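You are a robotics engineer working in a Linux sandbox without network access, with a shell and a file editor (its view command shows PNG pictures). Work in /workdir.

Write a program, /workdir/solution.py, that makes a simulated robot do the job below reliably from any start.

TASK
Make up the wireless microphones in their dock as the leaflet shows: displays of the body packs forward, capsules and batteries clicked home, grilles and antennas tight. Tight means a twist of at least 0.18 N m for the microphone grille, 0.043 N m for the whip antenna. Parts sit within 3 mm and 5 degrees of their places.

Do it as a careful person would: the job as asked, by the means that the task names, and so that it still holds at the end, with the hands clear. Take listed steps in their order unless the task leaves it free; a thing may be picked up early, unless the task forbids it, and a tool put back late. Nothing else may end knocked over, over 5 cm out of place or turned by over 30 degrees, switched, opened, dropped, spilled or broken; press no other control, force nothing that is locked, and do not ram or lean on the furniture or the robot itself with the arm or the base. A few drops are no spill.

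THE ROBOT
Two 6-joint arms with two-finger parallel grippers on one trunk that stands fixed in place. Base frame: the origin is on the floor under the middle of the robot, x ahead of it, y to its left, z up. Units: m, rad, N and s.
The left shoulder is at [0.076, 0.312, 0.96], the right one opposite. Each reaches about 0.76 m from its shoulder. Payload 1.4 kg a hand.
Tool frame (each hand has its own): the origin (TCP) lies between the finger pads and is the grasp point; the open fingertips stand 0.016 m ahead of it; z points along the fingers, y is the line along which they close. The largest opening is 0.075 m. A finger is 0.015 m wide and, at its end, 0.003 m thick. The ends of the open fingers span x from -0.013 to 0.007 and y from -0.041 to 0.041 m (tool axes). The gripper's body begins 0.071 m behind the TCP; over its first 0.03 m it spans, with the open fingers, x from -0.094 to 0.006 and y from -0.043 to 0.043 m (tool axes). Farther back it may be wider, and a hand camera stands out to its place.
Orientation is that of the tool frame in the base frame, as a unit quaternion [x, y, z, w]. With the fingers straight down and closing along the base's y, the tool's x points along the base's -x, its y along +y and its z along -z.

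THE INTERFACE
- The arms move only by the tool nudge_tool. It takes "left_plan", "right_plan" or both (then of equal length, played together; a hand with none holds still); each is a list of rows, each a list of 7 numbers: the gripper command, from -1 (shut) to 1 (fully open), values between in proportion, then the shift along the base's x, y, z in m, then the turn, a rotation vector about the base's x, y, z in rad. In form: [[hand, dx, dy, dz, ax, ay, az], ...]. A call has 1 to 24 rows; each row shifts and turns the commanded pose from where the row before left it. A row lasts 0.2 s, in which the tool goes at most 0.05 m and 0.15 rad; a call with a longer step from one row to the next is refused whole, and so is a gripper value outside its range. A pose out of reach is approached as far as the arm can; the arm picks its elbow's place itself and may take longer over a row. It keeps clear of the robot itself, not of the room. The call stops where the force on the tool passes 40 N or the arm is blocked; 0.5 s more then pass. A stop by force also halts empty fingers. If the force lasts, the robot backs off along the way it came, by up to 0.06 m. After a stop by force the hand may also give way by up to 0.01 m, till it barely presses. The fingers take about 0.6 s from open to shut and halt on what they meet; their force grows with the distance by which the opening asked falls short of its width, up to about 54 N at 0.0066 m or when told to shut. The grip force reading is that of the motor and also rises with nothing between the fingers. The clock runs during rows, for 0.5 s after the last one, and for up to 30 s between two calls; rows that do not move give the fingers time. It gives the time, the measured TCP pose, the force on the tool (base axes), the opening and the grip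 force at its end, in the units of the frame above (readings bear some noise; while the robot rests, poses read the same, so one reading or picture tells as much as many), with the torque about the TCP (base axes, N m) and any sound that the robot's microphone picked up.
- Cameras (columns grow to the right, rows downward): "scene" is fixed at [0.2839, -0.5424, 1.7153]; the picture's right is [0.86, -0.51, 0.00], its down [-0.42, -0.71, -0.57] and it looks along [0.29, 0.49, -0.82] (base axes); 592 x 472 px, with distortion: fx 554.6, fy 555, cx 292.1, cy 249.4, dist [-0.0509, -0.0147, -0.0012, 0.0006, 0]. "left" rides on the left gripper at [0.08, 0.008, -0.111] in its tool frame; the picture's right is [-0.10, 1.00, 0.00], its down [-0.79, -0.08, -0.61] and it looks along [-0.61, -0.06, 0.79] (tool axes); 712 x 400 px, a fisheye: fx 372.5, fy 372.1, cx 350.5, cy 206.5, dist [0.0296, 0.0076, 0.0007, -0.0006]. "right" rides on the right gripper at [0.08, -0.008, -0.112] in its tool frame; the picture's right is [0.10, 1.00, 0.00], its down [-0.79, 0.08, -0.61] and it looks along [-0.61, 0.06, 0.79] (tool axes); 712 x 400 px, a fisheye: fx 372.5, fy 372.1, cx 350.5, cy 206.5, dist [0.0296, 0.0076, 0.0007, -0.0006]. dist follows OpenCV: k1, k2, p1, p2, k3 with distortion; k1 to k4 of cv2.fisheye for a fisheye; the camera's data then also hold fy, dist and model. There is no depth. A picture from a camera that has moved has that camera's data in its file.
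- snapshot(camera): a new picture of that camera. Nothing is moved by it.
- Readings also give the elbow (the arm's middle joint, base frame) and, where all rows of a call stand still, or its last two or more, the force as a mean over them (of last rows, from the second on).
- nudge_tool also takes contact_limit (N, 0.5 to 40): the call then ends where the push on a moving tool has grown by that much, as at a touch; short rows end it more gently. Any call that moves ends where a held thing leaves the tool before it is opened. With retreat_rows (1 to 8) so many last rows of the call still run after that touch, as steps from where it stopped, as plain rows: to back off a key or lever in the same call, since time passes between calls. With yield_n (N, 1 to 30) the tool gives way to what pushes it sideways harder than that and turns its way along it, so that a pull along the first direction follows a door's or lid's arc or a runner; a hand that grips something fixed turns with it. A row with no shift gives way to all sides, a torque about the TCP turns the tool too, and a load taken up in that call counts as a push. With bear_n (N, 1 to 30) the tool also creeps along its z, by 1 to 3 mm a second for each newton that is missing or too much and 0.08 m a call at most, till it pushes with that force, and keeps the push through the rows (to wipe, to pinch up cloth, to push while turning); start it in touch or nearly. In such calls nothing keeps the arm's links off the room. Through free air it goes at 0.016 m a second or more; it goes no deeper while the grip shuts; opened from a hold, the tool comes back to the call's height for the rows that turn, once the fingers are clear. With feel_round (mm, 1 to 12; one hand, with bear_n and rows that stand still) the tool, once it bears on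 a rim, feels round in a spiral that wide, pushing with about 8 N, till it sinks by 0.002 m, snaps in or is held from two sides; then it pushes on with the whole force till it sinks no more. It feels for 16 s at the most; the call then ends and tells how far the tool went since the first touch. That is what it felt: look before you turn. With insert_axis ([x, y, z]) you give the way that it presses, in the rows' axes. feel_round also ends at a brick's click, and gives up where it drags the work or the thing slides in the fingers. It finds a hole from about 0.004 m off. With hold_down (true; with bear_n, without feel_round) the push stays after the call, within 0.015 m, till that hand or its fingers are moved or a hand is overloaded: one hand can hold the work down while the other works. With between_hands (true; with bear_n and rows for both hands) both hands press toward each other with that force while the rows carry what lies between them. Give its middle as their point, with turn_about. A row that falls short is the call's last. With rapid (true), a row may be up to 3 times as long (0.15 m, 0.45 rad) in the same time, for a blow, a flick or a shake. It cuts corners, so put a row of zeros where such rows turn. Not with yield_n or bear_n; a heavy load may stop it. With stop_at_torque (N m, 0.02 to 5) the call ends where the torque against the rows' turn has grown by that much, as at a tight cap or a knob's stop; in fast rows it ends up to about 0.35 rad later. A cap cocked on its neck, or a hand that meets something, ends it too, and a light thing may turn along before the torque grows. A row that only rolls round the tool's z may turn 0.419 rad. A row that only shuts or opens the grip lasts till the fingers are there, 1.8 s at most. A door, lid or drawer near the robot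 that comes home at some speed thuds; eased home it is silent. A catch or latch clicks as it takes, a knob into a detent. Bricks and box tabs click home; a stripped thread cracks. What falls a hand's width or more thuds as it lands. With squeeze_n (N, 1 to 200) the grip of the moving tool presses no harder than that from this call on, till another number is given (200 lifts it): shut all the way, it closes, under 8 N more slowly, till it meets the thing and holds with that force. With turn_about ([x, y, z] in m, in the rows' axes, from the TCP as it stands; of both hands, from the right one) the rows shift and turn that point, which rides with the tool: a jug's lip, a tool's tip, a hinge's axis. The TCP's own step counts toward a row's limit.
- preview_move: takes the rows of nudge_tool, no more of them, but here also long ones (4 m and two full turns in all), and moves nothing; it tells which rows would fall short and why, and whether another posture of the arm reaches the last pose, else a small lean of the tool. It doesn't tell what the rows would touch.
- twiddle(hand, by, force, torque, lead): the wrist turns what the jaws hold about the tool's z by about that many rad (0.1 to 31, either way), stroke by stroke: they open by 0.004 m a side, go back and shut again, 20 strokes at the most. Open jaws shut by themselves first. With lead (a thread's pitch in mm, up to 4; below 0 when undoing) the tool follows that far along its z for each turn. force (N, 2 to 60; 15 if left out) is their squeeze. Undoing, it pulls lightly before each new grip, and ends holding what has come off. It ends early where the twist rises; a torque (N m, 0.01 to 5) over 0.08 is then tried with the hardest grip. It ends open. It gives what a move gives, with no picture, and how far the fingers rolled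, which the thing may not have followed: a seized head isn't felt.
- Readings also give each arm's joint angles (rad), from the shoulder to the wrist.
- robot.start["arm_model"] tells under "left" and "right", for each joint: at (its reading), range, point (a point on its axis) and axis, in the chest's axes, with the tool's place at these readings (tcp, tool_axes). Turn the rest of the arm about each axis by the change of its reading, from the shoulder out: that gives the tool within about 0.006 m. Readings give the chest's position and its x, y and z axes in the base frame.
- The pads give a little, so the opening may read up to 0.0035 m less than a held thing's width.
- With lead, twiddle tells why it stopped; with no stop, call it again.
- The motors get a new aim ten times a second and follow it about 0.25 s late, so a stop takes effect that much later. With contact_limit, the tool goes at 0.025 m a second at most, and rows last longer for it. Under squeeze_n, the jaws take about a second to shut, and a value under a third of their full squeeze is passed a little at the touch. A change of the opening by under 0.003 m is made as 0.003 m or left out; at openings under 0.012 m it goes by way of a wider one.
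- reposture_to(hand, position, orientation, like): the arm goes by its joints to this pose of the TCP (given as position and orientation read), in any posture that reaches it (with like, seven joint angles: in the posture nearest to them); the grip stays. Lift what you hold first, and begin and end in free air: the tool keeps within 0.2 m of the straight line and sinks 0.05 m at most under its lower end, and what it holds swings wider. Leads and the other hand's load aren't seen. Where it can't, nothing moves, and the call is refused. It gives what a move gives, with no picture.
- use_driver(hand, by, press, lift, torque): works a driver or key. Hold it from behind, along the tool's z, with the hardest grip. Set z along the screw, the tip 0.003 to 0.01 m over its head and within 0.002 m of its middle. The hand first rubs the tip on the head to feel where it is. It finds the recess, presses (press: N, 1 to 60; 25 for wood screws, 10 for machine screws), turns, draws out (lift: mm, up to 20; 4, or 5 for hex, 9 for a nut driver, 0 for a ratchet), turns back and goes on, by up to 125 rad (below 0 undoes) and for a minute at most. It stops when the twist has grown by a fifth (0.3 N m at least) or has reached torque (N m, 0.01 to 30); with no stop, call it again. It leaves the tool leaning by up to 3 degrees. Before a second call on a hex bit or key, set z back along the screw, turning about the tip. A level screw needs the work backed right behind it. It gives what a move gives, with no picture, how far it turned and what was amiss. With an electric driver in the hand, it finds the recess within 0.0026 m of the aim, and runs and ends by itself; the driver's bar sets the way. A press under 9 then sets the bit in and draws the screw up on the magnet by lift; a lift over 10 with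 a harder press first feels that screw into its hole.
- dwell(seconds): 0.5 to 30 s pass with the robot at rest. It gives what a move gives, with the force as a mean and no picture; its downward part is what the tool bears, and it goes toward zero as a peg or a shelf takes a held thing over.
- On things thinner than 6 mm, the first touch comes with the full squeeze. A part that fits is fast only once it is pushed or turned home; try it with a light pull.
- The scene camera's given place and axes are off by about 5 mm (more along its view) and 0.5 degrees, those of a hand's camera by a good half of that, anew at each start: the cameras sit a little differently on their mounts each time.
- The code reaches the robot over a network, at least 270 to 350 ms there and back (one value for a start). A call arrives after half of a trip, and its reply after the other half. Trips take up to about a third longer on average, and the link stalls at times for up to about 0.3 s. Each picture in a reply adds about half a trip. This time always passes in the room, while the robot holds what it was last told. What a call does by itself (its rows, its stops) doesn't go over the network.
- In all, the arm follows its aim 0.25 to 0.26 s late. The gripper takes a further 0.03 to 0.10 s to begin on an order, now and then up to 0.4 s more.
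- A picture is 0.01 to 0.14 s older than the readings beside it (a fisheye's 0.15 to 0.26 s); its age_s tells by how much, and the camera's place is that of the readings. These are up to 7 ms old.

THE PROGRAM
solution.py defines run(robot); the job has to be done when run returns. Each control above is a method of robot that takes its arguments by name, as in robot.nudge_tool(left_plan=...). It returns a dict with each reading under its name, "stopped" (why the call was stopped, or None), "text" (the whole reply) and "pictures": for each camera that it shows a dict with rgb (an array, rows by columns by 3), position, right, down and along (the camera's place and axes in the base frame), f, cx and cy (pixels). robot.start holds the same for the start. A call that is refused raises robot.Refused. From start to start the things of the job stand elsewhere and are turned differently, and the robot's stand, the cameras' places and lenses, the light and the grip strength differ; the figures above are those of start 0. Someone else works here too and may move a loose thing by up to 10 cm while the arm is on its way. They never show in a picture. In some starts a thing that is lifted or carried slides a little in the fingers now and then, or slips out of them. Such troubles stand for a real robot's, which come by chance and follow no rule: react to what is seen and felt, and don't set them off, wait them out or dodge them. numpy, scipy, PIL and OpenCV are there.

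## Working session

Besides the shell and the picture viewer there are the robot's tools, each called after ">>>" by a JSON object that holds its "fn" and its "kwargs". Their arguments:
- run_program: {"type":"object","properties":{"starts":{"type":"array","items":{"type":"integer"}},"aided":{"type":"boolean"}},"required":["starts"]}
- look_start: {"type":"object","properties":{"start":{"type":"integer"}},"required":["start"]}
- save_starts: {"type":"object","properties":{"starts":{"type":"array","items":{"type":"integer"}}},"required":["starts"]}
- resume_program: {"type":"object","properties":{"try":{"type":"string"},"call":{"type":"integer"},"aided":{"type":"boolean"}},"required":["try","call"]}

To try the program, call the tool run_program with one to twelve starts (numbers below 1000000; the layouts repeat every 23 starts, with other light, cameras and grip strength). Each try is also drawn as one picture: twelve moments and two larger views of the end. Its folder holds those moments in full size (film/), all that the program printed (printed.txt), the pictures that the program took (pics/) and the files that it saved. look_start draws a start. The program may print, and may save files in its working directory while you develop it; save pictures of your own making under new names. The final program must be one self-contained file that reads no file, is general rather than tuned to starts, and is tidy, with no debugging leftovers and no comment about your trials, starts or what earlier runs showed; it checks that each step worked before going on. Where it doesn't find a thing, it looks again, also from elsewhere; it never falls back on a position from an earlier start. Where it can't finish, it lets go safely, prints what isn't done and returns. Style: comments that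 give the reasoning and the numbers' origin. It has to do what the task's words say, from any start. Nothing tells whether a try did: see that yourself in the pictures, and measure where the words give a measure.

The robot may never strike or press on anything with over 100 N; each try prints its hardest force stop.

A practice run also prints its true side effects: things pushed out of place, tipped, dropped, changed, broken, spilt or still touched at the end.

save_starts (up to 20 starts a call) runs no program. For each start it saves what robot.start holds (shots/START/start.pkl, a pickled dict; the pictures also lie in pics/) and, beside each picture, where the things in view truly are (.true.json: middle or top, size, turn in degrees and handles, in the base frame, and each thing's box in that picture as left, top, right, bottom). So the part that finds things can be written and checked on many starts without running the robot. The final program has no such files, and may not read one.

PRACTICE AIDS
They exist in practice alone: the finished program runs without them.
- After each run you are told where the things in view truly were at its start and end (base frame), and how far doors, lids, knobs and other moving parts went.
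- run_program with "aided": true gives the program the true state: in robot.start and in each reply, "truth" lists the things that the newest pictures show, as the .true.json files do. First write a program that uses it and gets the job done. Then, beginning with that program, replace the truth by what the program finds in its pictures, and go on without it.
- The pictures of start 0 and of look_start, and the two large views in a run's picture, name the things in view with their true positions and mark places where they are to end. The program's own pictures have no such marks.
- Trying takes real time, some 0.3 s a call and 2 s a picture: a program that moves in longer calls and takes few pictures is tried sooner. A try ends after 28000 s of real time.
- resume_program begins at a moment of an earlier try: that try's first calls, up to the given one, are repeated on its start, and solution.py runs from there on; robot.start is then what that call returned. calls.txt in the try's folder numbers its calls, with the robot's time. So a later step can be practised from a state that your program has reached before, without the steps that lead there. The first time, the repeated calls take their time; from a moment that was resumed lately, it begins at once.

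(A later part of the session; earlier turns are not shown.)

```bash
cd /workdir; export OPENBLAS_NUM_THREADS=1 PYTHONPATH=$PYTHONPATH:dev; python3 - <<'E'
import re
s=open('dev/offline.py').read()
s=s.replace("import sys,pickle,json,glob","import sys,pickle,json,glob,os").replace("glob.glob('/workdir/src/[a-y]_*.py')","glob.glob('/workdir/'+os.environ.get('SRC','src')+'/[a-y]_*.py')")
open('dev/offline.py','w').write(s)
E
cp view/a.png view/f67.png
(SRC=dev/src_057 python3 dev/fnd.py -v 32 > /tmp/f32o.txt 2>&1 &  SRC=dev/src_057 python3 dev/fnd.py -v 67 > /tmp/f67o.txt 2>&1; wait); cut -c1-420 /tmp/f32o.txt | grep -v "^   reg"; cut -c1-420 /tmp/f67o.txt | grep -v "^   reg"
```

```text
0 scene 6.5s lost ['leaflet', 'holder', 'capsule', 'grille', 'antenna', 'battery', 'antenna', 'battery'] | off ['beige pack 2 yaw+6', 'black pack 1 yaw-4'] | poor []
1 left 9.5s lost ['holder', 'capsule', 'grille', 'antenna', 'battery', 'antenna', 'battery'] | off ['beige pack 2 yaw+6', 'black pack 2 yaw-4'] | poor ['handle 72/0.35', 'beige pack 34/0.42']
2 left 13.0s lost ['holder', 'capsule', 'grille', 'antenna', 'battery', 'antenna', 'battery'] | off ['beige pack 2 yaw+5', 'black pack 2 yaw-4'] | poor []
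3 left 14.9s lost ['battery'] | off ['beige pack 1 yaw+5', 'black pack 3 yaw-4'] | poor []
4 left 15.4s lost ['battery'] | off ['beige pack 1 yaw+5', 'black pack 3 yaw-4'] | poor []
5 right 17.5s lost ['battery'] | off [] | poor ['battery 17/0.52']
6 right 18.7s lost [] | off [] | poor []
7 right 19.1s lost [] | off [] | poor []
8 right 19.2s lost [] | off [] | poor []
32 19s rms 0.6 lost [] off []
0 scene 5.6s lost ['leaflet', 'holder', 'black pack', 'beige pack', 'grille', 'antenna', 'battery', 'capsule', 'grille', 'antenna', 'battery'] | off ['capsule 7 tilt0/90'] | poor []
1 scene 10.0s lost ['leaflet', 'holder', 'black pack', 'beige pack', 'grille', 'antenna', 'battery', 'capsule', 'grille', 'antenna', 'battery'] | off ['capsule 7 tilt0/90'] | poor []
2 left 16.1s lost ['leaflet', 'holder', 'beige pack', 'grille', 'antenna', 'battery', 'capsule', 'grille', 'antenna', 'battery'] | off ['capsule 7 tilt0/90', 'black pack 641 yaw+46'] | poor []
3 left 19.0s lost ['holder', 'grille', 'antenna', 'battery', 'capsule', 'grille', 'antenna', 'battery'] | off ['black pack 655 yaw+45'] | poor []
4 left 21.7s lost ['holder', 'antenna', 'battery', 'antenna'] | off ['black pack 649 yaw+45'] | poor []
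5 left 22.2s lost ['holder', 'antenna', 'battery', 'antenna'] | off ['black pack 649 yaw+45'] | poor []
6 right 24.2s lost [] | off ['black pack 648 yaw+46'] | poor []
7 right 24.7s lost [] | off ['black pack 648 yaw+46'] | poor []
8 right 25.4s lost [] | off ['black pack 648 yaw+46'] | poor ['black pack 15/0.00']
9 right 25.5s lost [] | off ['black pack 648 yaw+46'] | poor []
67 26s rms 0.6 lost [] off ['black pack 648 yaw+46']
```

View /workdir/view/f67.png

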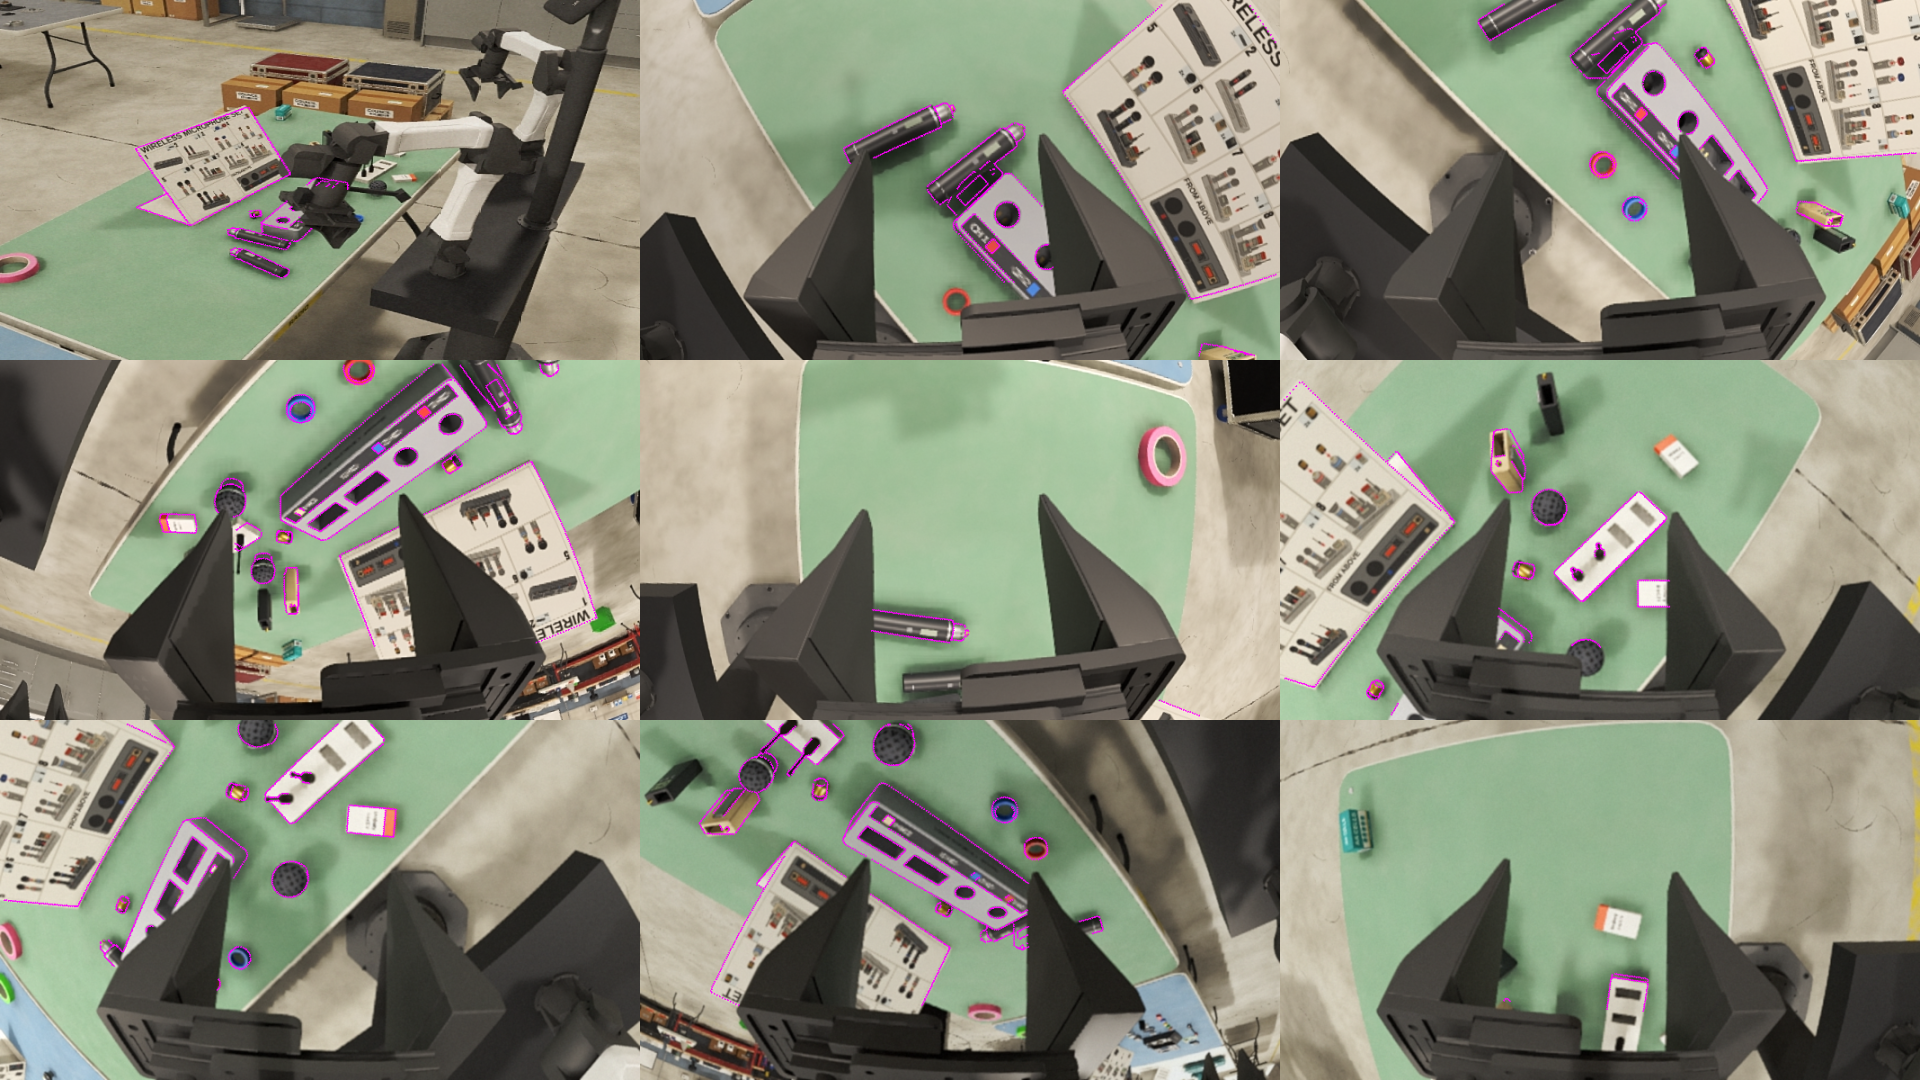

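```bash
cd /workdir; cat src/e_world.py; cat src/i_job.py
```

```text
# ----------------------------------------------------------------------------
# How much room a posture leaves, and ways between postures
# ----------------------------------------------------------------------------
FAR = 0.03  # more room than this is not told apart


def nearest(points, thick, bodies):
    """For each set of a stack of points, with their thicknesses, the least distance to some (shape, pose)."""
    distance = np.full(points.shape[:2], FAR)
    for shape, at in bodies:
        middle, half = place(at, shape.centre), np.abs(at[:3, :3]) @ shape.size / 2
        near = np.abs(points[..., 2] - middle[2]) < half[2] + thick + FAR
        for axis in (0, 1):
            near &= np.abs(points[..., axis] - middle[axis]) < half[axis] + thick + FAR
        if near.any():
            apart = shape.distance(place(inverse(at), points[near])) - thick[np.nonzero(near)[1]]
            distance[near] = np.minimum(distance[near], apart)
    return distance.min(1)


class World(Sight):
    @contextmanager
    def supposing(self, poses):
        """Reckon for a while as if these things had other poses or, for None, were away. Nothing done to things meanwhile lasts."""
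        things, states = self.things, [dict(vars(thing)) for thing in self.things]
        self.things = [thing for thing in things if poses.get(thing, True) is not None]
        for thing in set(self.things) & set(poses):
            thing.move_to(poses[thing])
        try:
            yield
        finally:
            self.things = things
            for thing, state in zip(things, states):
                vars(thing).update(state)

    def skin(self, arm, frames, opening, loaded=False):
        """Points of an arm at each posture of a stack, and their thicknesses. With `loaded`, of what it holds too."""
        opening = np.broadcast_to(opening, len(frames[0]))[:, None, None] / 2 * np.array([0, 1, 0])
        held = [place(inverse(arm.T) @ t.T, t.shape.skin) for t in self.things if loaded and t.rides_on(arm)]
        hand = np.concatenate([FINGER_SKINS[0] - opening, FINGER_SKINS[1] + opening,
                               np.vstack([PALM_SKIN] + held) + 0 * opening], 1)
        centres, radii = arm.balls(frames)
        # Far from the TCP the skin's points lie wider apart and the pose is less sure.
        thick = np.clip(0.06 * np.linalg.norm(hand[0], axis=1) - 0.001, 0, 0.005)
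        return np.concatenate([place(frames[-1], hand), centres], 1), np.r_[thick, radii]

    def self_room(self, arm, q, opening, partner, true_skin=None):
        """The least distance between an arm and the rest of the robot; `partner` is the other's posture and opening.

        The robot also keeps clear of itself by its own readings; previews show it to want about 5 mm.
        """
        rooms = []
        for as_read, known in ((False, true_skin), (True, None)):
            points, thick = known or self.skin(arm, arm.frames(q, as_read), opening)
            thick, theirs = thick + as_read * (0.005 + arm.reserve), arm.partner.frames(partner[0], as_read)
            centres, radii = arm.partner.balls(theirs)
            sparse = np.r_[:len(thick) - len(radii):4, -len(radii):0]
            apart = (cdist(centres, points[:, sparse].reshape(-1, 3)) - radii[:, None]).min(0).reshape(len(q), -1)
            rooms += [(apart - thick[sparse]).min(1), nearest(points, thick, arm.partner.bodies(theirs[-1], partner[1])),
                      nearest(points[:, :-4], thick[:-4], [(TRUNK, np.eye(4))])]  # the upper arm stands on it
        return np.min(rooms, 0)

    def room(self, arm, q, opening, loaded=False, instead=None, low=False, partner=None):
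        """The least distance between arm and surroundings at each posture of a stack.

        `instead` maps things to the poses that they will have by then, or to None. With `low`, nearness
        to the table counts less: fingertips that brush it do no harm.
        """
        instead, partner = instead or {}, partner or (arm.partner.q, arm.partner.width)
        points, thick = self.skin(arm, arm.frames(q), opening, loaded)
        poses = [(t.shape, instead.get(t, t.T)) for t in self.things if not t.rides_on(arm)]
        height = (points[..., 2] - TABLE_Z - thick).min(1)
        return np.min([(height - 0.7 * MM) * 3 if low else height, self.self_room(arm, q, opening, partner, (points, thick)),
                       nearest(points, thick, [body for body in poses if body[1] is not None])], 0)

    def ways_out(self, arm, q):
        """Straight moves of the tool from a posture that don't take it nearer to anything, the roomiest first."""
        T, ways = arm.tool(q), []
        here = self.room(arm, q[None], arm.width, loaded=True)[0]
        back, inward = -T[:3, 2], unit((BASE[arm.side] - T[:3, 3]) * [1, 1, 0])
        for direction in (UP, back, inward, back + UP, inward + UP, np.cross(UP, inward), np.cross(inward, UP)):
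            for length in (0.05, 0.1):
                path = arm.line(shift(length * unit(direction)) @ T, T)
                if joint_room(path).min() > 0.02:
                    room = self.room(arm, path, arm.width, loaded=True)
                    if room.min() > min(here - 0.002, 0.01):
                        ways.append((room[-1] + room.min() - 0.03 * length, list(path)))
        return [path for _, path in sorted(ways, key=lambda way: -way[0])]

    def link(self, arm, ends, margin, attempts):
        """Waypoints from one posture to another that keep a margin from everything, or None."""
        at_ends = self.room(arm, ends, arm.width, loaded=True)

        def clear(a, b):
            path = a + np.linspace(0, 1, int(np.abs(b - a).max() / 0.025) + 2)[:, None] * (b - a)
            # Near its ends a path can't be asked for more room than they have.
            away = np.abs(path[:, None] - ends).max(2)
            wanted = np.minimum(margin, (at_ends - 0.002 + 0.08 * away).min(1))
            return all(np.all(self.room(arm, path[k::4], arm.width, loaded=True) >= wanted[k::4])
                       for k in (2, 0, 1, 3) if len(path) > k)

        def raised(q, lift, scatter):
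            """Shoulder back and wrist up: the hand rises and comes nearer."""
            q = q + lift * np.array([0, -1.0, 0.35, 0, 0, 0]) + scatter * self.rng.normal(size=6)
            return np.clip(q, JOINT_LOW + 0.15, JOINT_HIGH - 0.15)

        if clear(*ends):
            return [ends[1]]
        for attempt in range(attempts):
            lift, scatter = (0.12 * (attempt + 1), 0) if attempt < 6 else (self.rng.uniform(0.05, 0.9), 0.008 * attempt)
            for vias in ([raised(ends.mean(0), lift, scatter)], [raised(q, lift, scatter) for q in ends]):
                stops = [ends[0], *vias, ends[1]]
                if all(clear(a, b) for a, b in zip(stops, stops[1:])):
                    return stops[1:]
        return None

    def route(self, arm, goal):
        """Waypoints in joint space from where the arm is to a goal, or None. Tight ends are left in a straight line."""
        start = arm.goal
        direct = self.link(arm, np.array([start, goal]), 0.025, 6)
        if direct:
            return direct
        outs, ins = ([[q] + path for path in self.ways_out(arm, q)[:2] + [[]]] for q in (start, goal))
        for margin, attempts in ((0.025, 6), (0.02, 30), (0.008, 30)):
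            for out, back in product(outs, ins):
                middle = self.link(arm, np.array([out[-1], back[-1]]), margin, attempts)
                if middle:
                    return out[1:] + middle + back[-2::-1]
        return None

    def distances(self):
        """How far each cell of the table is from each thing."""
        return {t: t.shape.distance(place(inverse(t.T), CELLS + 0.008 * UP)) for t in self.things}

    def blind_spot(self):
        """The middle of the widest patch of table that the present search has not accounted for, or None."""
        unknown = ~self.searched & (reach_to(CELLS) < 0.75) & inside(CELLS[self.bare][:, :2], CELLS[..., :2], 0.01)
        unknown &= np.min(list(self.distances().values()), 0) > 0.015
        width = cv2.distanceTransform(unknown.astype(np.uint8), cv2.DIST_L2, 5)
        spot = CELLS.reshape(-1, 3)[np.argmax(np.minimum(width, 3) - reach_to(CELLS))]
        self.searched |= np.linalg.norm(CELLS - spot, axis=-1) < 0.06
        return spot if unknown.any() else None

    def places(self, thing):
        """Poses in which a thing could be put down: the roomiest spot in each tile of the table, turned all ways."""
        shape, apart = thing.shape, self.distances()
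        table = (self.bare | (apart.pop(thing) < 0.015)).astype(np.uint8)
        free = np.min([(cv2.distanceTransform(table, cv2.DIST_L2, 5) - 1) * CELL, *apart.values()], 0)
        worth = np.where((reach_to(CELLS) < 0.62) & (CELLS[..., 0] > 0.24) & (np.abs(CELLS[..., 1]) < 0.6), free, 0)
        # A fallen part may have to be turned round as it lies before a hand can stand it up.
        as_fallen = [rest for rest in FALLS.get(shape, []) if shape not in ROUND and rest[2, :3] @ thing.T[2, :3] > 0.7]
        rests, poses = RESTS.get(shape, [UPRIGHT]) + as_fallen + TIPPING.get(shape, []) * int(thing.T[2, 2] < -0.3), []
        for _ in range(24):
            spot = CELLS.reshape(-1, 3)[np.argmax(np.minimum(worth, shape.radius + 0.03) - 0.01 * np.abs(CELLS[..., 1]))]
            worth[np.linalg.norm(CELLS - spot, axis=-1) < 0.1] = 0
            for rest in rests:
                headings = np.arange(0, 1 if shape in ROUND and rest is UPRIGHT else 360, 20) * DEG
                turned = resting(shape, rest, spot, headings)
                column, row = np.rint((place(turned, shape.skin) - CELLS[0, 0]) / CELL).astype(int).T[:2]
                poses += list(turned[free[row, column].min(0) > 0.012])
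        return poses

    def viewpoints(self, arm, points, cost, busy=()):
        """Postures from which the arm's camera sees all the points, the cheapest first.

        `cost` rates (azimuth of the camera from the points, its elevation, its distance); `busy` lists
        postures that the other arm is going to take meanwhile.
        """
        azimuth, elevation, distance, aside, roll = (a.ravel() for a in np.meshgrid(
            np.arange(0, 360, 15) * DEG, np.array([5, 20, 35, 50, 65, 80]) * DEG, (0.13, 0.16, 0.2, 0.25, 0.31, 0.4),
            np.array([-25, 0, 25]) * DEG, np.array([-80, -40, 0, 40, 80]) * DEG))
        # The fingers fill the picture's lower half, so the points are put 14 degrees above its middle.
        cameras = (shift(np.mean(points, 0)) @ leaning(azimuth + np.pi, np.pi / 2 - elevation) @ shift(0, 0, -distance)
                   @ rot_z(np.pi / 2 + roll) @ rot_y(aside) @ rot_x(-14 * DEG))
        q = arm.joints(cameras @ inverse(arm.camera.local))
        total = cost(azimuth, elevation, distance) + strain(q) + 0.5 * np.abs(aside)
        order = np.argsort(total)[:min(np.isfinite(total).sum(), 600)]
        centres, radii = arm.partner.balls()
        others = arm.partner.bodies() + [(t.shape, t.T) for t in self.things]
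        batches = [order[k:k + 30] for k in range(0, len(order), 30)]
        # First those from which a strip on either side of the points shows as well.
        for strip, batch in product((0.015, 0), batches):
            for theirs in (arm.partner.q, *busy):
                batch = batch[self.room(arm, q[batch], arm.width, partner=(theirs, WIDEST)) > 0.02] if len(batch) else batch
            for k in batch:
                view, across = View(arm.lens, cameras[k]), strip * unit(np.cross(UP, points[0] - cameras[k, :3, 3]))
                spots = np.vstack([points - across, points, points + across])
                pixels, away = view.project(spots), np.linalg.norm(spots - view.eye, axis=1)
                depth = render(view.eye, unit(spots - view.eye), others + arm.bodies(cameras[k] @ inverse(arm.camera.local)))[0]
                sight = view.eye + np.linspace(0, 1, 30)[:, None, None] * (points - view.eye)
                if (view.shows(pixels, 25).all() and (depth > away - 0.035).all()
                        and (np.linalg.norm(sight[:, :, None] - centres, axis=-1) > radii).all()):
                    yield q[k]


# ----------------------------------------------------------------------------
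# The job
# ----------------------------------------------------------------------------
TURN = 2 * np.pi
THREAD = 3 * TURN
# The squeezes for running a part down and for tightening it, and the twist that has to be read: what the task
# asks for, and as much again as such a reading is unsure.
SCREWS = {GRILLE: (10, FULL_SQUEEZE, 0.18 + 0.08), ANTENNA: (6, 30, 0.043 + 0.04)}
ATTEMPTS = 8
PATIENCE = 9000  # seconds after which no new attempt is begun; the job takes about a third of that


class Job(Mover):
    def __init__(self, robot):
        super().__init__(World(robot))
        world = self.world
        self.dock = Seat(world, 'the', DOCK, None)
        channels = ('CH1', 'CH2', 'CH3', 'CH4')
        # The seats in the leaflet's order. Their places are measured from parts that sit home.
        handles = [Seat(world, name, HANDLE, self.dock, (*xy, 10)) for name, xy in zip(channels, SOCKETS)]
        packs = [Seat(world, name, shape, self.dock, (x, y + 0.5, 10))
                 for name, shape, (x, y) in zip(channels[2:], PACKS, POCKETS)]

        def pair(shapes, below, at):
            return [Seat(world, seat.name[:3], shape, seat, at) for shape, seat in zip(shapes, below)]

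        self.seats = ([self.dock] + handles + pair(RINGS, handles, (0, 0, 135))
                      + pair([CAPSULE] * 2, handles, (0, 0, 155.5)) + pair([GRILLE] * 2, handles, (0, 0, 147))
                      + packs + pair([ANTENNA] * 2, packs, (22, 0, 82.5)) + pair([BATTERY] * 2, packs, (-9, 0, 33.6)))
        self.missing = set()  # what a whole search has not found

    def loose(self, seat):
        return [thing for thing in self.world.all(seat.shape) if thing.seat is None]

    def outlook(self, seats):
        """The cost of the hardest of these seats if they are filled in turn, with no loose part in the way."""
        world, worst = self.world, 0
        spare = [t for t in world.things if t.seat is None and t.shape in FITS]
        with world.supposing(dict.fromkeys(spare)):
            for seat in seats:
                thing = next((t for t in spare if t.shape is seat.shape and t.seat is None), None)
                if thing and seat.below.part and not seat.part and worst < NO:
                    worst = max(worst, next((cost for goal in seat.stations(thing) if (cost := goal.check().cost.min()) < NO), NO))
                    thing.seat, thing.parent = seat, seat.base
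                    thing.move_to(seat.at(0))
                    world.things.append(thing)
        return worst

    def bring_within_reach(self, seat):
        """Slide the dock a little if this seat is out of the hands' reach. It is drawn by an empty pocket, so
        before a pack goes in, all later seats are thought of too."""
        later = self.seats[self.seats.index(seat):]
        for seats in ([later] if seat.shape in PACKS else []) + [[seat]]:
            if self.outlook(seats) < NO:
                return
            self.clear_hands(put_down=True)
            if self.drag(self.dock.part, partial(self.outlook, seats), DOCK_PULLS):
                break
        if self.outlook([seat]) == NO:
            raise NoWay('no hand reaches its place')

    def take_up(self, seat):
        """Get a loose part into a hand that can seat it. Gives that arm and the part's spin on the seat."""
        for _ in range(6):
            loose = sorted(self.loose(seat), key=lambda t: np.linalg.norm(t.middle - seat.at(0)[:3, 3]))
            if not loose:
                raise Trouble('it is nowhere to be seen')
            self.bring_within_reach(seat)
            if taken := self.fetch(loose, seat):
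                return taken
            if not self.make_way(loose, seat):
                break
        raise NoWay('no grasp brings it to its place')

    def mount(self, seat):
        """Bring a loose part to its seat and leave it there. A capsule is clicked home while still held."""
        arm, spin = self.take_up(seat)
        arm.heard, thing, height = '', arm.load, seat.fit.landing
        try:
            self.insert(arm, seat, spin)
        except Trouble:
            # A part that is stuck in its seat, or has slipped into it, is best left there and looked at.
            aside, above, _ = seat.miss(thing)
            if arm.load and aside < 7 * MM and above < max(seat.fit.entry + (0.015 if self.slipped(arm) else -0.008), seat.fit.release):
                self.relax(arm)
                self.leave_in(arm, seat, spin, height)
            raise
        if seat.shape is CAPSULE:
            seat.clicked = self.clicked(arm) or self.press(arm, arm.T, thing.local[:3, 3], seat.fit.release)
            height = 0
        elif seat.shape is ANTENNA:
            self.park(arm.partner)
            spins = spin @ rot_z(-np.arange(5, 31, 5) * DEG)
            arm.follow(arm.joints(self.tool_for(arm, seat.at(height - MM) @ spins)), speed=0.6, free=False)
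            spin = spins[-1]
        self.leave_in(arm, seat, spin, height)

    def screw(self, seat):
        """Run a part down its thread lightly, then turn it hard till the twist that it needs has been read three times.

        Its pocket holds a pack, but a handle spins freely in its socket. Leant on at the grille, it binds there
        with ten times the force. The hand leans along the dock and bears down, so that this neither tips nor slides.
        """
        light, firm, wanted = SCREWS[seat.shape]
        along = self.dock.part.T[:3, 0] * (seat.shape is GRILLE)
        strokes = Strokes(self, seat.part, along)
        while seat.turned + 2 * (strokes.high - strokes.low) < 0.85 * THREAD:
            strokes.stroke(light, gauged=False)
        friction = np.clip(np.mean([strokes.stroke(light) for _ in range(2)]), 0.04, 0.1)
        tight, start = 0, seat.turned
        while tight < 3 and seat.turned < start + 2.5 * TURN:
            newtons = 7 if seat.turned < 1.25 * THREAD else 9
            force = newtons * (along - 1.15 * UP) if along.any() else None
            tight += np.sum(strokes.stroke(firm, force=force) - friction > wanted) * (seat.turned > THREAD)
        strokes.leave()
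        seat.take_to_be(0, 1)
        seat.base.jolt(2.5)
        self.confirm(strokes.arm, seat.part)
        if tight < 3:
            raise Trouble('the %s did not come tight' % seat.name)

    def complete(self, seat):
        if seat is self.dock:
            if not self.world.all(DOCK):
                raise Trouble('it is nowhere to be seen')
            self.world.all(DOCK)[0].seat = seat
            return
        if seat.below.part is None and seat.below is not self.dock:
            self.complete(seat.below)
        self.clear_up(seat.base.root)
        self.clear_up(seat.base)
        if seat.part:
            self.inspect(seat.part)  # the last attempt may have knocked it off
        else:
            seat.clicked, seat.presses, seat.turned = False, 0, 0.0
            self.mount(seat)
        if seat.shape in PRESSES:
            # A click between two calls isn't heard. Such a part is known by sitting in its place, however hard it is pressed.
            seat.clicked = seat.clicked or (seat.presses > 1 and seat.sits()) or self.press_with_fingertips(seat)
            if not seat.clicked:
                raise Trouble('the %s did not click' % seat.name)
        elif seat.shape in SCREWS:
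            self.screw(seat)
        elif not seat.sits():
            # No click or twist vouches for this part, and one view may mislead.
            self.inspect(seat.part)
            if not seat.sits():
                seat.part.seat = None
                raise Trouble('the %s does not sit in its place' % seat.name)
        print('   result', np.array(seat.miss(seat.part)) / [MM, MM, DEG], vs_truth(self.world, seat.part))  # DEV

    def clear_hands(self, put_down=False):
        """After trouble: let go of what is only gripped, lift what is held, and bring both arms home."""
        world = self.world
        for turn, arm in product(range(4), world.arms):
            try:
                if arm.grip == -1 and not arm.load:
                    self.relax(arm)
                    arm.open_to(arm.width + RELEASE_GAP + 1.5 * MM)
                if turn < 1 + bool(arm.load):
                    continue
                if arm.load and (put_down or not arm.parked):
                    self.check_load(arm)
                    if world.room(arm, arm.q[None], arm.width, loaded=True)[0] < 3 * MM:
                        T = arm.T
                        self.creep(arm, lambda height, T=T: shift(0, 0, height) @ T, 0.04, 3)
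                    if put_down:
                        self.set_aside(arm)
                self.park(arm)
            except Trouble as trouble:
                print(trouble)

    def attend_to(self, seat):
        """Make a few attempts at a seat. What has gone astray might stand in the way, so it is sought first."""
        world = self.world
        for arm in world.arms:
            arm.reserve = 0
        self.failures = 0
        while self.failures < ATTEMPTS and world.arms[0].time < PATIENCE:
            print('== %s  t=%.0f' % (seat.name, self.world.robot.t))  # DEV
            try:
                if set(world.lost) - self.missing or not (seat.part or self.loose(seat)):
                    self.take_stock()
                    self.missing = set(world.lost)
                self.complete(seat)
                seat.done = True
                checkpoint(self.world.robot, self)  # DEV
                return
            except Trouble as trouble:
                print('%s: %s' % (seat.name, trouble))
                self.failures += 3 if isinstance(trouble, NoWay) else 1
                self.clear_hands(put_down=self.failures % 3 == 2)  # now and then a new grasp is tried
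                world.look()
        self.clear_hands(put_down=True)

    def ready_for(self, seat):
        """Nothing goes over a part that isn't in place yet."""
        earlier = self.seats[:self.seats.index(seat)]
        return all(other.done for other in earlier if other is seat.below or (seat.shape is GRILLE and other.below is seat.below))

    def review(self):
        """Look once more at each part that shows. What is gone from its place has to be done again."""
        for seat in self.seats[1:]:
            try:
                if seat.done and seat.part and seat.shape in (GRILLE, ANTENNA, BATTERY):
                    self.inspect(seat.part)
            except Trouble as trouble:
                print(trouble)
            seat.done = seat.done and seat.part is not None

    def work(self):
        for _ in range(2):
            for seat in self.seats:
                if not seat.done and self.ready_for(seat):
                    self.attend_to(seat)
            self.review()
            if all(seat.done for seat in self.seats):
                break
        self.clear_hands(put_down=True)
        for seat in self.seats:
            if not seat.done:
                print('not done:', seat.name)
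```

```bash
cd /workdir; cat src/g_skills.py
```

```text
# ----------------------------------------------------------------------------
# Seats: where each part belongs, and how it goes in
# ----------------------------------------------------------------------------
class Fit:
    """Heights are in mm above a part's final place: it first meets its seat at `entry`, is safe to let go
    below `release`, and is lowered to `landing` if it can be. `aim` is how exactly it has to be lined up,
    and `play` how far it can shift (mm) and lean (degrees) once it sits."""

    def __init__(self, entry, release, landing, squeeze, aim, play, **station):
        self.entry, self.release, self.landing, self.aim = entry * MM, release * MM, landing * MM, aim * MM
        self.squeeze, self.play, self.station = squeeze, spread_of(*play), {'gap': RELEASE_GAP, **station}
        self.stops = np.linspace(self.landing, max(self.release - 3 * MM, self.landing), 4)
        self.deep = entry - landing > 10


RING_FIT, PACK_FIT = Fit(20, 11, 0, 15, 0.5, (0.3, 0.3)), Fit(36, 24, 0, 50, 0.5, (0.6, 0.7))
FITS = {
    HANDLE: Fit(36, 20, 0, 40, 0.8, (0.4, 0.4)), RED_RING: RING_FIT, BLUE_RING: RING_FIT,
    CAPSULE: Fit(8, 4.5, 1.5, 35, 0.5, (0.3, 0.3), pushing=True),
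    GRILLE: Fit(36, 6, 3, 30, 0.5, (0.3, 0.3)),
    BLACK_PACK: PACK_FIT, BEIGE_PACK: PACK_FIT,
    # On its short stud the antenna stands safely only once its thread has caught, so it is turned at once.
    ANTENNA: Fit(6, 3.9, 1.8, 15, 0.4, (0.15, 0.3), swing=3),
    # The antenna stands 6 mm from the battery's side, so the fingers can only start the battery in its slot.
    BATTERY: Fit(47.5, 38.5, 35.5, 30, 0.5, (0.3, 0.4), gap=5 * MM),
}


class Seat:
    def __init__(self, world, place_name, shape, below, at=(0, 0, 0)):
        self.world, self.shape, self.below, self.home = world, shape, below, shift(np.multiply(at, MM))
        self.name, self.fit, self.done = '%s %s' % (place_name, shape.name), FITS.get(shape), False
        self.clicked, self.presses, self.turned = False, 0, 0.0
        # A grasp that has been tried costs more from then on, so that what fails isn't done over and over.
        self.tried = shape in GRASPS and np.zeros((2, len(GRASPS[shape].cost)))

    @property
    def part(self):
        return next((thing for thing in self.world.things if thing.seat is self), None)

    @property
    def base(self):
        if self.below.part is None:
            raise Trouble('the %s is not there' % self.below.shape.name)
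        return self.below.part

    def at(self, height):
        """The pose of a part so high above its place."""
        return self.base.T @ self.home @ shift(0, 0, height)

    def miss(self, thing):
        """How far a part's foot is off the seat's axis, how high it is above its place, and how much it leans."""
        local = inverse(self.at(0)) @ thing.T
        return np.hypot(*local[:2, 3]), local[2, 3], angle_between(local[:3, 2], UP)

    def holds(self, thing):
        """Whether a part is in far enough to be let go. That it has gone down a deep seat says more than pictures of a strained hand do."""
        aside, height, _ = self.miss(thing)
        return aside < (7 if self.fit.deep else 2.5) * MM and height < self.fit.release

    def take_to_be(self, height, doubt):
        """The part has been moved to about this height above its place; pictures will tell the last `doubt` millimetres."""
        self.part.origin = shift(0, 0, height - self.miss(self.part)[1]) @ self.part.origin
        self.part.loosen(spread_of((0, 0, doubt), 0))

    def sits(self):
        aside, height, lean = self.miss(self.part)
        return np.hypot(aside, max(height, 0)) < 3 * MM and lean < 5 * DEG

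    def stations(self, thing, grasps=None):
        """Where the part is best let go, and else the highest place from which it slides home by itself."""
        fit = self.fit
        for height in np.unique(fit.stops[[0, -1]]):
            yield Station(self.world, thing, self.at(height), fit.entry - height + 0.02, grasps=grasps, **fit.station)


# ----------------------------------------------------------------------------
# Carrying things
# ----------------------------------------------------------------------------
IN_HAND = spread_of((1.2, 0.4, 1.2), (0.6, 1.5, 0.6))  # the jaws fix y; a part can slide and rock between them
FLAT_IN_HAND = IN_HAND * [1, 1, 1, 0.25, 1, 0.25]
SLIDE_IN_HAND = spread_of((4, 0, 4), (0, 8, 0))
WIGGLES = np.array([(0, 0), (0, -2), (0, 2), (2, 0), (-2, 0)]) * MM
FULL_SQUEEZE = 200
WEIGHTS = {HANDLE: 1.8, BLACK_PACK: 0.8, BEIGE_PACK: 0.8}  # newtons, from the arm's sag; the rest weigh about 0.3
CLEAR_GRAIN = 1.4 * MM  # with larger pixels, a small part's pose is too unsure to plan on


class Hands:
    def __init__(self, world):
        self.world, self.seen, self.balked = world, {}, False
        self.failures = 0  # at the present step

    def travel(self, arm, q):
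        """Go to a posture by a clear way."""
        route = self.world.route(arm, q)
        if route is None:
            raise Trouble('no clear way for the %s arm' % arm.side)
        arm.follow(route)

    def park(self, arm):
        if not arm.parked:
            self.travel(arm, arm.home)

    def go_and_view(self, arm, points, cost, busy=()):
        """Bring an arm's camera to where it sees the points. Gives whether it got there."""
        for q in islice(self.world.viewpoints(arm, np.array(points), cost, busy), 3):
            route = self.world.route(arm, q)
            if route:
                try:
                    arm.follow(route)
                    return True
                except Trouble as trouble:
                    print(trouble)
        return False

    def look_down_at(self, point, turn=0, away=0.22):
        """Bring a free hand's camera over a point, from a side chosen by chance. Gives that arm, or None."""
        arms = sorted(self.world.arms, key=lambda arm: np.linalg.norm(BASE[arm.side] - point))
        side = self.world.rng.uniform(0, 2 * np.pi)
        for arm in (arm for arm in arms[::(-1) ** turn] if not arm.load):
            self.park(arm.partner)
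            if self.go_and_view(arm, [point], lambda azimuth, elevation, distance: (
                    10 * np.abs(distance - away) + 2 * np.abs(elevation - 55 * DEG) - 0.5 * np.cos(azimuth - side))):
                return arm
        return None

    def tour(self, till_found, scatter=0.0):
        """Look over the table from each arm's overviews, or from postures scattered round them."""
        world = self.world
        side = np.mean([thing.middle[1] for thing in world.lost] or [0])
        for arm in world.arms[::1 if side >= 0 else -1]:
            self.park(arm.partner)
            for q in OVERVIEWS * MIRROR[arm.side] + scatter * world.rng.uniform(-1, 1, OVERVIEWS.shape):
                if till_found and not world.lost:
                    return
                clear = joint_room(q) > 0.05 and world.room(arm, q[None], arm.width, loaded=True)[0] > 0.025
                if route := clear and world.route(arm, q):
                    arm.follow(route)
                    world.look(arm)

    def look_from_afar(self):
        for arm in self.world.arms:
            self.park(arm)
        self.world.look()

    def take_stock(self):
        """Look with the scene camera, then with the hands' from ever other places, till nothing is missing."""
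        world, first = self.world, not self.world.things
        if first:
            world.look()  # the leaflet stands higher than the hands do at first
        self.look_from_afar()
        self.tour(till_found=not first)
        # What no clear picture has borne out may be something else, and would keep the true thing from being sought.
        for thing in [t for t in world.things if t.loose and t.shape is not LEAFLET]:
            try:
                self.clear_up(thing, 2 * CLEAR_GRAIN)
            except Trouble:
                self.tour(till_found=True)
        for thing in world.lost:
            thing.fell = True
        for _ in range(8):
            spot = world.blind_spot() if world.lost and world.things else None
            if spot is not None and (arm := self.look_down_at(spot + 0.01 * UP)):
                world.look(arm)
        self.tour(till_found=True, scatter=0.3)

    def call_witness(self, arm, points, top, bottom):
        """A camera judges distance poorly, so the free hand's looks on from the side while the tool works between
        the poses `top` and `bottom` and backs off. Gives the arms that look."""
        busy = arm.joints(np.array([T @ shift(0, 0, -back) for T in (top, bottom) for back in (0, BACK_OFF)]))
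        sight = points[0] - arm.camera.T[:3, 3]
        heading, side = np.arctan2(sight[1], sight[0]), self.world.rng.uniform(0, 2 * np.pi)
        # The view may be what made an attempt fail, so from then on chance has a say in it.
        chance = min(self.failures, 3)
        rise = 20 * DEG + chance * self.world.rng.uniform(0, 15 * DEG)

        def cost(azimuth, elevation, distance):
            return 10 * distance + 3 * np.cos(azimuth - heading) ** 2 + 2 * np.abs(elevation - rise) - chance * np.cos(azimuth - side)

        # Where the points themselves are hidden, what stands just above them tells nearly as much.
        came = any(self.go_and_view(arm.partner, spots, cost, busy) for spots in (points, points[:1] + 0.02 * UP, points[:1] + 0.04 * UP))
        return [arm.partner, arm] if came else [arm]

    def sees(self, arm, thing):
        """Whether a new picture shows a thing. One in a hand or a seat is followed if it has slid there."""
        self.seen = self.world.look(arm)
        length, share = self.seen.get(thing, (0, 0))
        # Most edges still fit a thing that has slid along itself. In the other hand it shows too small for fine doubts.
        least, enough = {arm: (8, 0.85), arm.partner: (40, 0.5)}.get(thing.parent, (8, 0.65))
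        if not thing.loose and length > least and share < enough:
            share = self.world.retrace(arm, thing, length, share)
        return length > 8 and share > 0.45

    def inspect(self, thing):
        """Look at a thing from close by, from up to three sides. One that none of them shows counts as lost."""
        for turn in range(3):
            arm = thing in self.world.things and self.look_down_at(thing.middle, turn, 0.19 + thing.shape.radius)
            if arm and self.sees(arm, thing):
                return
        self.lose(thing)
        raise Trouble('the %s is gone from its place' % thing.name)

    def clear_up(self, thing, grain=CLEAR_GRAIN):
        """Inspect a thing whose pose is in doubt, or a loose one known only from coarser pictures. Gives whether it was."""
        if not (thing.grain > grain if thing.loose else thing.grain == np.inf):
            return False
        if thing.shape is DOCK and thing.grain == np.inf:
            self.look_from_afar()  # the fingers mostly hide some of it, and a part would fit as well farther along
        for _ in range(3):
            self.inspect(thing)
            if thing.grain < np.inf or not thing.loose:
                break
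        else:
            if any(seen.root is thing and length > 30 and share < 0.5 for seen, (length, share) in self.seen.items()):
                self.lose(thing)
                raise Trouble('the %s is gone from its place' % thing.name)
        thing.grain = min(thing.grain, grain)
        return True

    def expect(self, arm, thing):
        """Look at a thing that the hand is making for; someone may have moved it, or what it sits on."""
        was = thing.T
        missed = not self.sees(arm, thing) and (thing.loose or thing.root.grain == np.inf)
        if missed or np.linalg.norm(gap(thing.T, was) / spread_of(25, 25)) > 1:
            thing.root.grain = np.inf
            raise Trouble('the %s is not where it was thought to be' % thing.name)

    def lose(self, thing):
        """A part has fallen, with all that is on it. The dock can only have been moved, and keeps its parts."""
        if thing.shape is DOCK:
            return self.world.forget(thing)
        for rider in [t for t in self.world.things if t is thing or t.rides_on(thing)]:
            rider.hang_on(None, RESTING)
            rider.seat, rider.fell = None, True
            self.world.forget(rider)

    def confirm(self, arm, thing):
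        if not self.sees(arm, thing):
            self.inspect(thing)

    def slipped(self, arm):
        return arm.width < arm.load_width - 5 * MM

    def check_load(self, arm):
        """Make sure that the thing is still in the hand, and see how it lies there now."""
        thing = arm.load
        if self.slipped(arm):
            self.unload(arm)
            self.lose(thing)
            raise Trouble('the %s slipped out of the %s hand' % (thing.name, arm.side))
        thing.shake(1.5)
        self.sees(arm, thing)

    def approach(self, arm, thing, grasp, width, spare):
        """Bring the open jaws round a thing, looking again on the way in."""
        world, opening = self.world, min(width + spare, WIDEST)
        if abs(arm.width - opening) > 2 * MM:
            arm.open_to(opening)
        self.travel(arm, arm.joints(thing.T @ grasp @ shift(0, 0, -BACK_OFF)))
        for back, within in ((0.022, 2 * MM), (0, 1 * MM)):
            self.expect(arm, thing)
            T = thing.T @ grasp @ shift(0, 0, -back)
            path = arm.line(T)
            if joint_room(path).min() < 0.02 or world.room(arm, path, opening, low=True).min() < -1.5 * MM:
                raise Trouble('the %s lies otherwise than planned for' % thing.name)
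            arm.go(T, 0.5, within)
        if np.linalg.norm((arm.T - T)[:3, 3]) > 4 * MM:
            print('   miss', gap(arm.T, T) * 1e3, arm.force, tr(world, thing))  # DEV
            raise Trouble('the fingers did not get round the %s' % thing.name)

    def grip(self, arm, thing, width, squeeze, excess=3 * MM):
        arm.shut(squeeze)
        if not -5 * MM < arm.width - width < excess:
            arm.open_to(max(width, arm.width) + RELEASE_GAP)
            raise Trouble('the jaws did not close on the %s' % thing.name)

    def pick(self, arm, thing, start, g):
        """Take a thing from its station in grasp number g, and lift it. Gives how far it slid in the fingers."""
        grasp, width = start.grasps.T[g], start.grasps.width[g]
        as_it_lies = inverse(start.T) @ start.pose_for(self.world.arms.index(arm), g) @ grasp
        self.park(arm.partner)
        self.approach(arm, thing, as_it_lies, width, start.gap)
        self.grip(arm, thing, width, FITS[thing.shape].squeeze, start.gap if start.skewed else 3 * MM)
        # Closing centres the part and, unless it jams by its corners, turns it square to the pads; the rest stays as it lay.
        miss = gap(inverse(arm.T) @ thing.T @ as_it_lies, np.eye(4)) * [1, 0, 1, 0, 1, 0]
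        grasp = as_it_lies if arm.width > width + 3 * MM else grasp
        below, T = None if thing.loose else thing.parent, arm.T
        thing.rest_on(arm, small_move(miss) @ inverse(grasp), IN_HAND if thing.shape in ROUND else FLAT_IN_HAND, np.zeros(3))
        thing.seat, thing.slide, arm.load, arm.load_width = None, SLIDE_IN_HAND, thing, arm.width
        arm.lag.carry(WEIGHTS.get(thing.shape, 0.3))
        if below and not self.creep(arm, lambda height: shift(0, 0, height) @ T, start.lift, 4):
            arm.follow([arm.joints(T)], free=False)
            thing.hang_on(below, IN_HAND)
            self.let_go(arm, start.gap)
            raise Trouble('the %s is stuck' % thing.name)
        arm.go(shift(0, 0, start.lift) @ T)
        self.check_load(arm)
        return np.linalg.norm((thing.local @ grasp)[:3, 3] - miss[:3])

    def creep(self, arm, tool, goal, most):
        """Slide the held thing up or down its seat to a height; `tool` gives the tool's pose for each height.

        At full reach one newton bends the arm by a centimetre and tilts the hand, which would jam the part. So the
        steps are short, and what they fall short by is made up for by a straight push, of `most` newtons at most.
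        A part that sticks is eased to each side in turn. Gives whether it got there.
        """
        def height():
            return place(arm.T, foot)[2] - place(tool(0), foot)[2]

        foot = arm.load.local[:3, 3]
        way, force, stalls = np.sign(goal - height()), 0.0, 0
        for _ in range(25):
            was, wiggle = height(), shift(arm.load.T[:3, :2] @ WIGGLES[stalls])
            step = way * min(8 * MM, abs(goal - was) + 1.5 * MM)
            T = wiggle @ tool(was + step)
            arm.follow([arm.joints(T)], speed=0.25, free=False, push=(force * UP, place(T, foot)))
            left, stalled = way * (goal - height()), way * (height() - was) < 1.5 * MM
            print('   creep %.1f' % force, 'to go %.1f' % (left * 1e3), gap(arm.T, tool(height())) * 1e3, tr(self.world, arm.load))  # DEV
            stalls += stalled and way * force > most / 2
            if left < 1.5 * MM or stalls == len(WIGGLES) or (stalled and (left < 4 * MM or not most)):
                break
            force = np.clip(force + 0.7 * (was + step - height()) / arm.give_at(place(T, foot))[2, 2], -most, most)
        return left < 4 * MM

    def tool_for(self, arm, T):
        """The tool pose that gives the held thing the pose T."""
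        return T @ inverse(arm.load.local)

    def held_grasp(self, arm):
        return Grasps([(inverse(arm.load.local), arm.load_width + MM, 0.0)])

    def carry_to(self, arm, T):
        """Bring the held thing to a pose in the air; if it has slid on the way, allow for that."""
        self.travel(arm, arm.joints(self.tool_for(arm, T)))
        self.check_load(arm)

    def unload(self, arm):
        print('   weight', arm.load and arm.load.name, arm.lag.estimate.x[arm.lag.weight])  # DEV
        arm.load = None
        arm.lag.carry(0)

    def back_off(self, arm):
        self.withdraw(arm, arm.T @ shift(0, 0, -BACK_OFF))

    def withdraw(self, arm, T):
        """Go straight toward a pose, as far as the arm reaches."""
        path = arm.line(T, arm.T)
        reachable = np.cumprod(joint_room(path) > 0).sum()
        arm.follow(path[:max(reachable, 1)], speed=0.5)

    def let_go(self, arm, spare):
        self.unload(arm)
        arm.open_to(arm.load_width + spare + 1.5 * MM)
        self.back_off(arm)
        arm.allow_for_strain()

    def relax(self, arm):
        """Stop pushing, and stay."""
        arm.follow([arm.q], free=False)
        arm.allow_for_strain()

    def lower(self, arm, tool):
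        """Lower the tool to a pose, unless the held thing meets something before. Gives how far it stays above."""
        self.creep(arm, lambda height: shift(0, 0, height) @ tool, -MM, 0)
        self.relax(arm)
        return (arm.T - tool)[2, 3]

    def leave_on_table(self, arm, T):
        thing = arm.load
        thing.rest_on(None, shift(*(thing.T - T)[:2, 3], 0) @ T, RESTING)
        thing.shake(2)
        thing.fell = True
        self.let_go(arm, APPROACH_GAP / 2)
        self.confirm(arm, thing)

    def put_down(self, arm, T, drop):
        """Set the held thing on the table; where the fingers would touch first, let it go `drop` above."""
        self.carry_to(arm, shift(0, 0, 0.03) @ T)
        # If this happens twice running, it is rather the thing that hangs lower than it seems.
        self.balked = self.lower(arm, self.tool_for(arm, shift(0, 0, drop) @ T)) > 9 * MM and not self.balked
        if self.balked:
            spot = np.linalg.norm(CELLS - T[:3, 3], axis=-1) < 0.06
            self.world.bare[spot] = self.world.searched[spot] = False
            self.withdraw(arm, shift(0, 0, 0.04) @ arm.T)
            raise Trouble('something lies where the %s was to be put' % arm.load.name)
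        if (shape := arm.load.shape) in TIPPING and T[2, 2] < -0.3:
            T = resting(shape, lying(shape.size[0] / 2 / MM), arm.load.middle, np.arctan2(T[1, 2], T[0, 2]))
        self.leave_on_table(arm, T)

    def put_back(self, arm, T):
        """Set a thing that has just been lifted from the pose T straight down again."""
        above = place(arm.load.T, arm.load.shape.skin)[:, 2].min() - TABLE_Z
        self.lower(arm, shift(0, 0, -max(above, 0)) @ arm.T)
        self.leave_on_table(arm, T)

    def set_aside(self, arm, wanted=()):
        """Put the held thing down in one of the wanted poses or, if it lies in the hand unfit for that, wherever it can go."""
        world, thing = self.world, arm.load
        a, grasp = world.arms.index(arm), self.held_grasp(arm)
        tries = [(wanted, drop) for drop in (0, 2, 5)]
        for poses, drop in tries + [(world.places(thing), drop) for drop in (0, 3, 8)]:
            stops = [Station(world, thing, shift(0, 0, drop * MM) @ T, grasps=grasp, toll=toll_for(thing, T)) for T in poses]
            for stop in sorted(stops, key=lambda stop: stop.best()[a, 0]):
                if stop.best()[a, 0] < NO and stop.check().best()[a, 0] < NO:
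                    return self.put_down(arm, shift(0, 0, -drop * MM) @ stop.pose_for(a, 0), drop * MM)
        self.lay_down(arm)
        raise Trouble('the %s lay askew in the hand' % thing.name)

    def lay_down(self, arm):
        """Bring the held thing as low over the table as it goes, let it settle as it likes, and count it as lost."""
        world, thing = self.world, arm.load
        spots = np.unique(place(np.array(world.places(thing) or [thing.T]), [thing.shape.centre])[:, 0, :2].round(2), axis=0)
        outward = np.arctan2(*(spots - BASE[arm.side][:2]).T[::-1])
        tools = (shift(*spots.T, TABLE_Z) @ leaning(outward, np.arange(-20, 61, 10)[:, None] * DEG)).reshape(-1, 4, 4)
        lowest = place(tools, np.vstack([place(thing.local, thing.shape.skin), *FINGER_SKINS]))[..., 2].min(1)
        tools = shift(0, 0, TABLE_Z + 3 * MM - lowest) @ tools
        q = arm.joints(tools)
        cost = strain(q) + 200 * place(tools @ thing.local, [thing.shape.centre])[:, 0, 2]
        cost[world.room(arm, q, arm.width + APPROACH_GAP, low=True) < MM] = NO
        if cost.min() < NO:
            self.travel(arm, arm.joints(shift(0, 0, 0.03) @ tools[cost.argmin()]))
            self.lower(arm, tools[cost.argmin()])
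            self.lose(thing)
            self.let_go(arm, APPROACH_GAP)

    def plan(self, thing, seat):
        """Legs that bring a thing to its seat. Between close neighbours the jaws open less."""
        stops = [Station(self.world, thing, T, toll=toll_for(thing, T)) for T in self.world.places(thing)]
        lift = 0.03 if thing.loose else FITS[thing.shape].entry + 0.01
        starts = [Station(self.world, thing, thing.T, lift, opening) for opening in (APPROACH_GAP, RELEASE_GAP)]
        return next((legs for goal in seat.stations(thing) for start in starts if (legs := plan_legs(start, goal, stops, seat.tried))), None)

    def spin_for(self, arm, seat):
        """The best turn about the seat's axis with which the held thing can go in, or None."""
        a = self.world.arms.index(arm)
        return next((inverse(goal.T) @ goal.pose_for(a, 0) for goal in seat.stations(arm.load, self.held_grasp(arm))
                     if goal.check().best()[a, 0] < NO), None)

    def fetch(self, things, seat):
        """Get one of the things into a hand that can seat it. Gives that arm and the part's spin on the seat, or None."""
        arms, stop = self.world.arms, []
        for step in range(14):
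            self.clear_up(seat.base.root)
            arm = next((arm for arm in arms if arm.load), None)
            if arm:
                if arm.load in things and not stop and (spin := self.spin_for(arm, seat)) is not None:
                    return arm, spin
                self.set_aside(arm, stop)
                continue
            thing, legs = next(((t, legs) for t in things for legs in [self.plan(t, seat)] if legs), (things[0], None))
            if self.clear_up(thing, CLEAR_GRAIN if legs else CLEAR_GRAIN / 2):
                continue
            if not legs:
                return None
            a, g, start, end = legs[0]
            print('  legs', [(arms[l[0]].side, int(np.rint(TILTS[l[1] % len(TILTS)] / DEG)), int(l[1] // len(TILTS)), round(float(l[2].best()[l[0], l[1]]), 1), round(float(l[3].best()[l[0], l[1]]), 1)) for l in legs])  # DEV
            on_table = thing.parent is None
            seat.tried[a, g] += 0.5
            seat.tried[a, g % len(TILTS)::len(TILTS)] += 0.3
            if self.pick(arms[a], thing, start, g) > 12 * MM and on_table and step < 6:
                self.put_back(arms[a], start.T)  # held by its very end, it would soon drop
            things, stop = [thing], [end.T] * (len(legs) > 1)
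        raise Trouble('the %s took too many grasps' % seat.shape.name)
```

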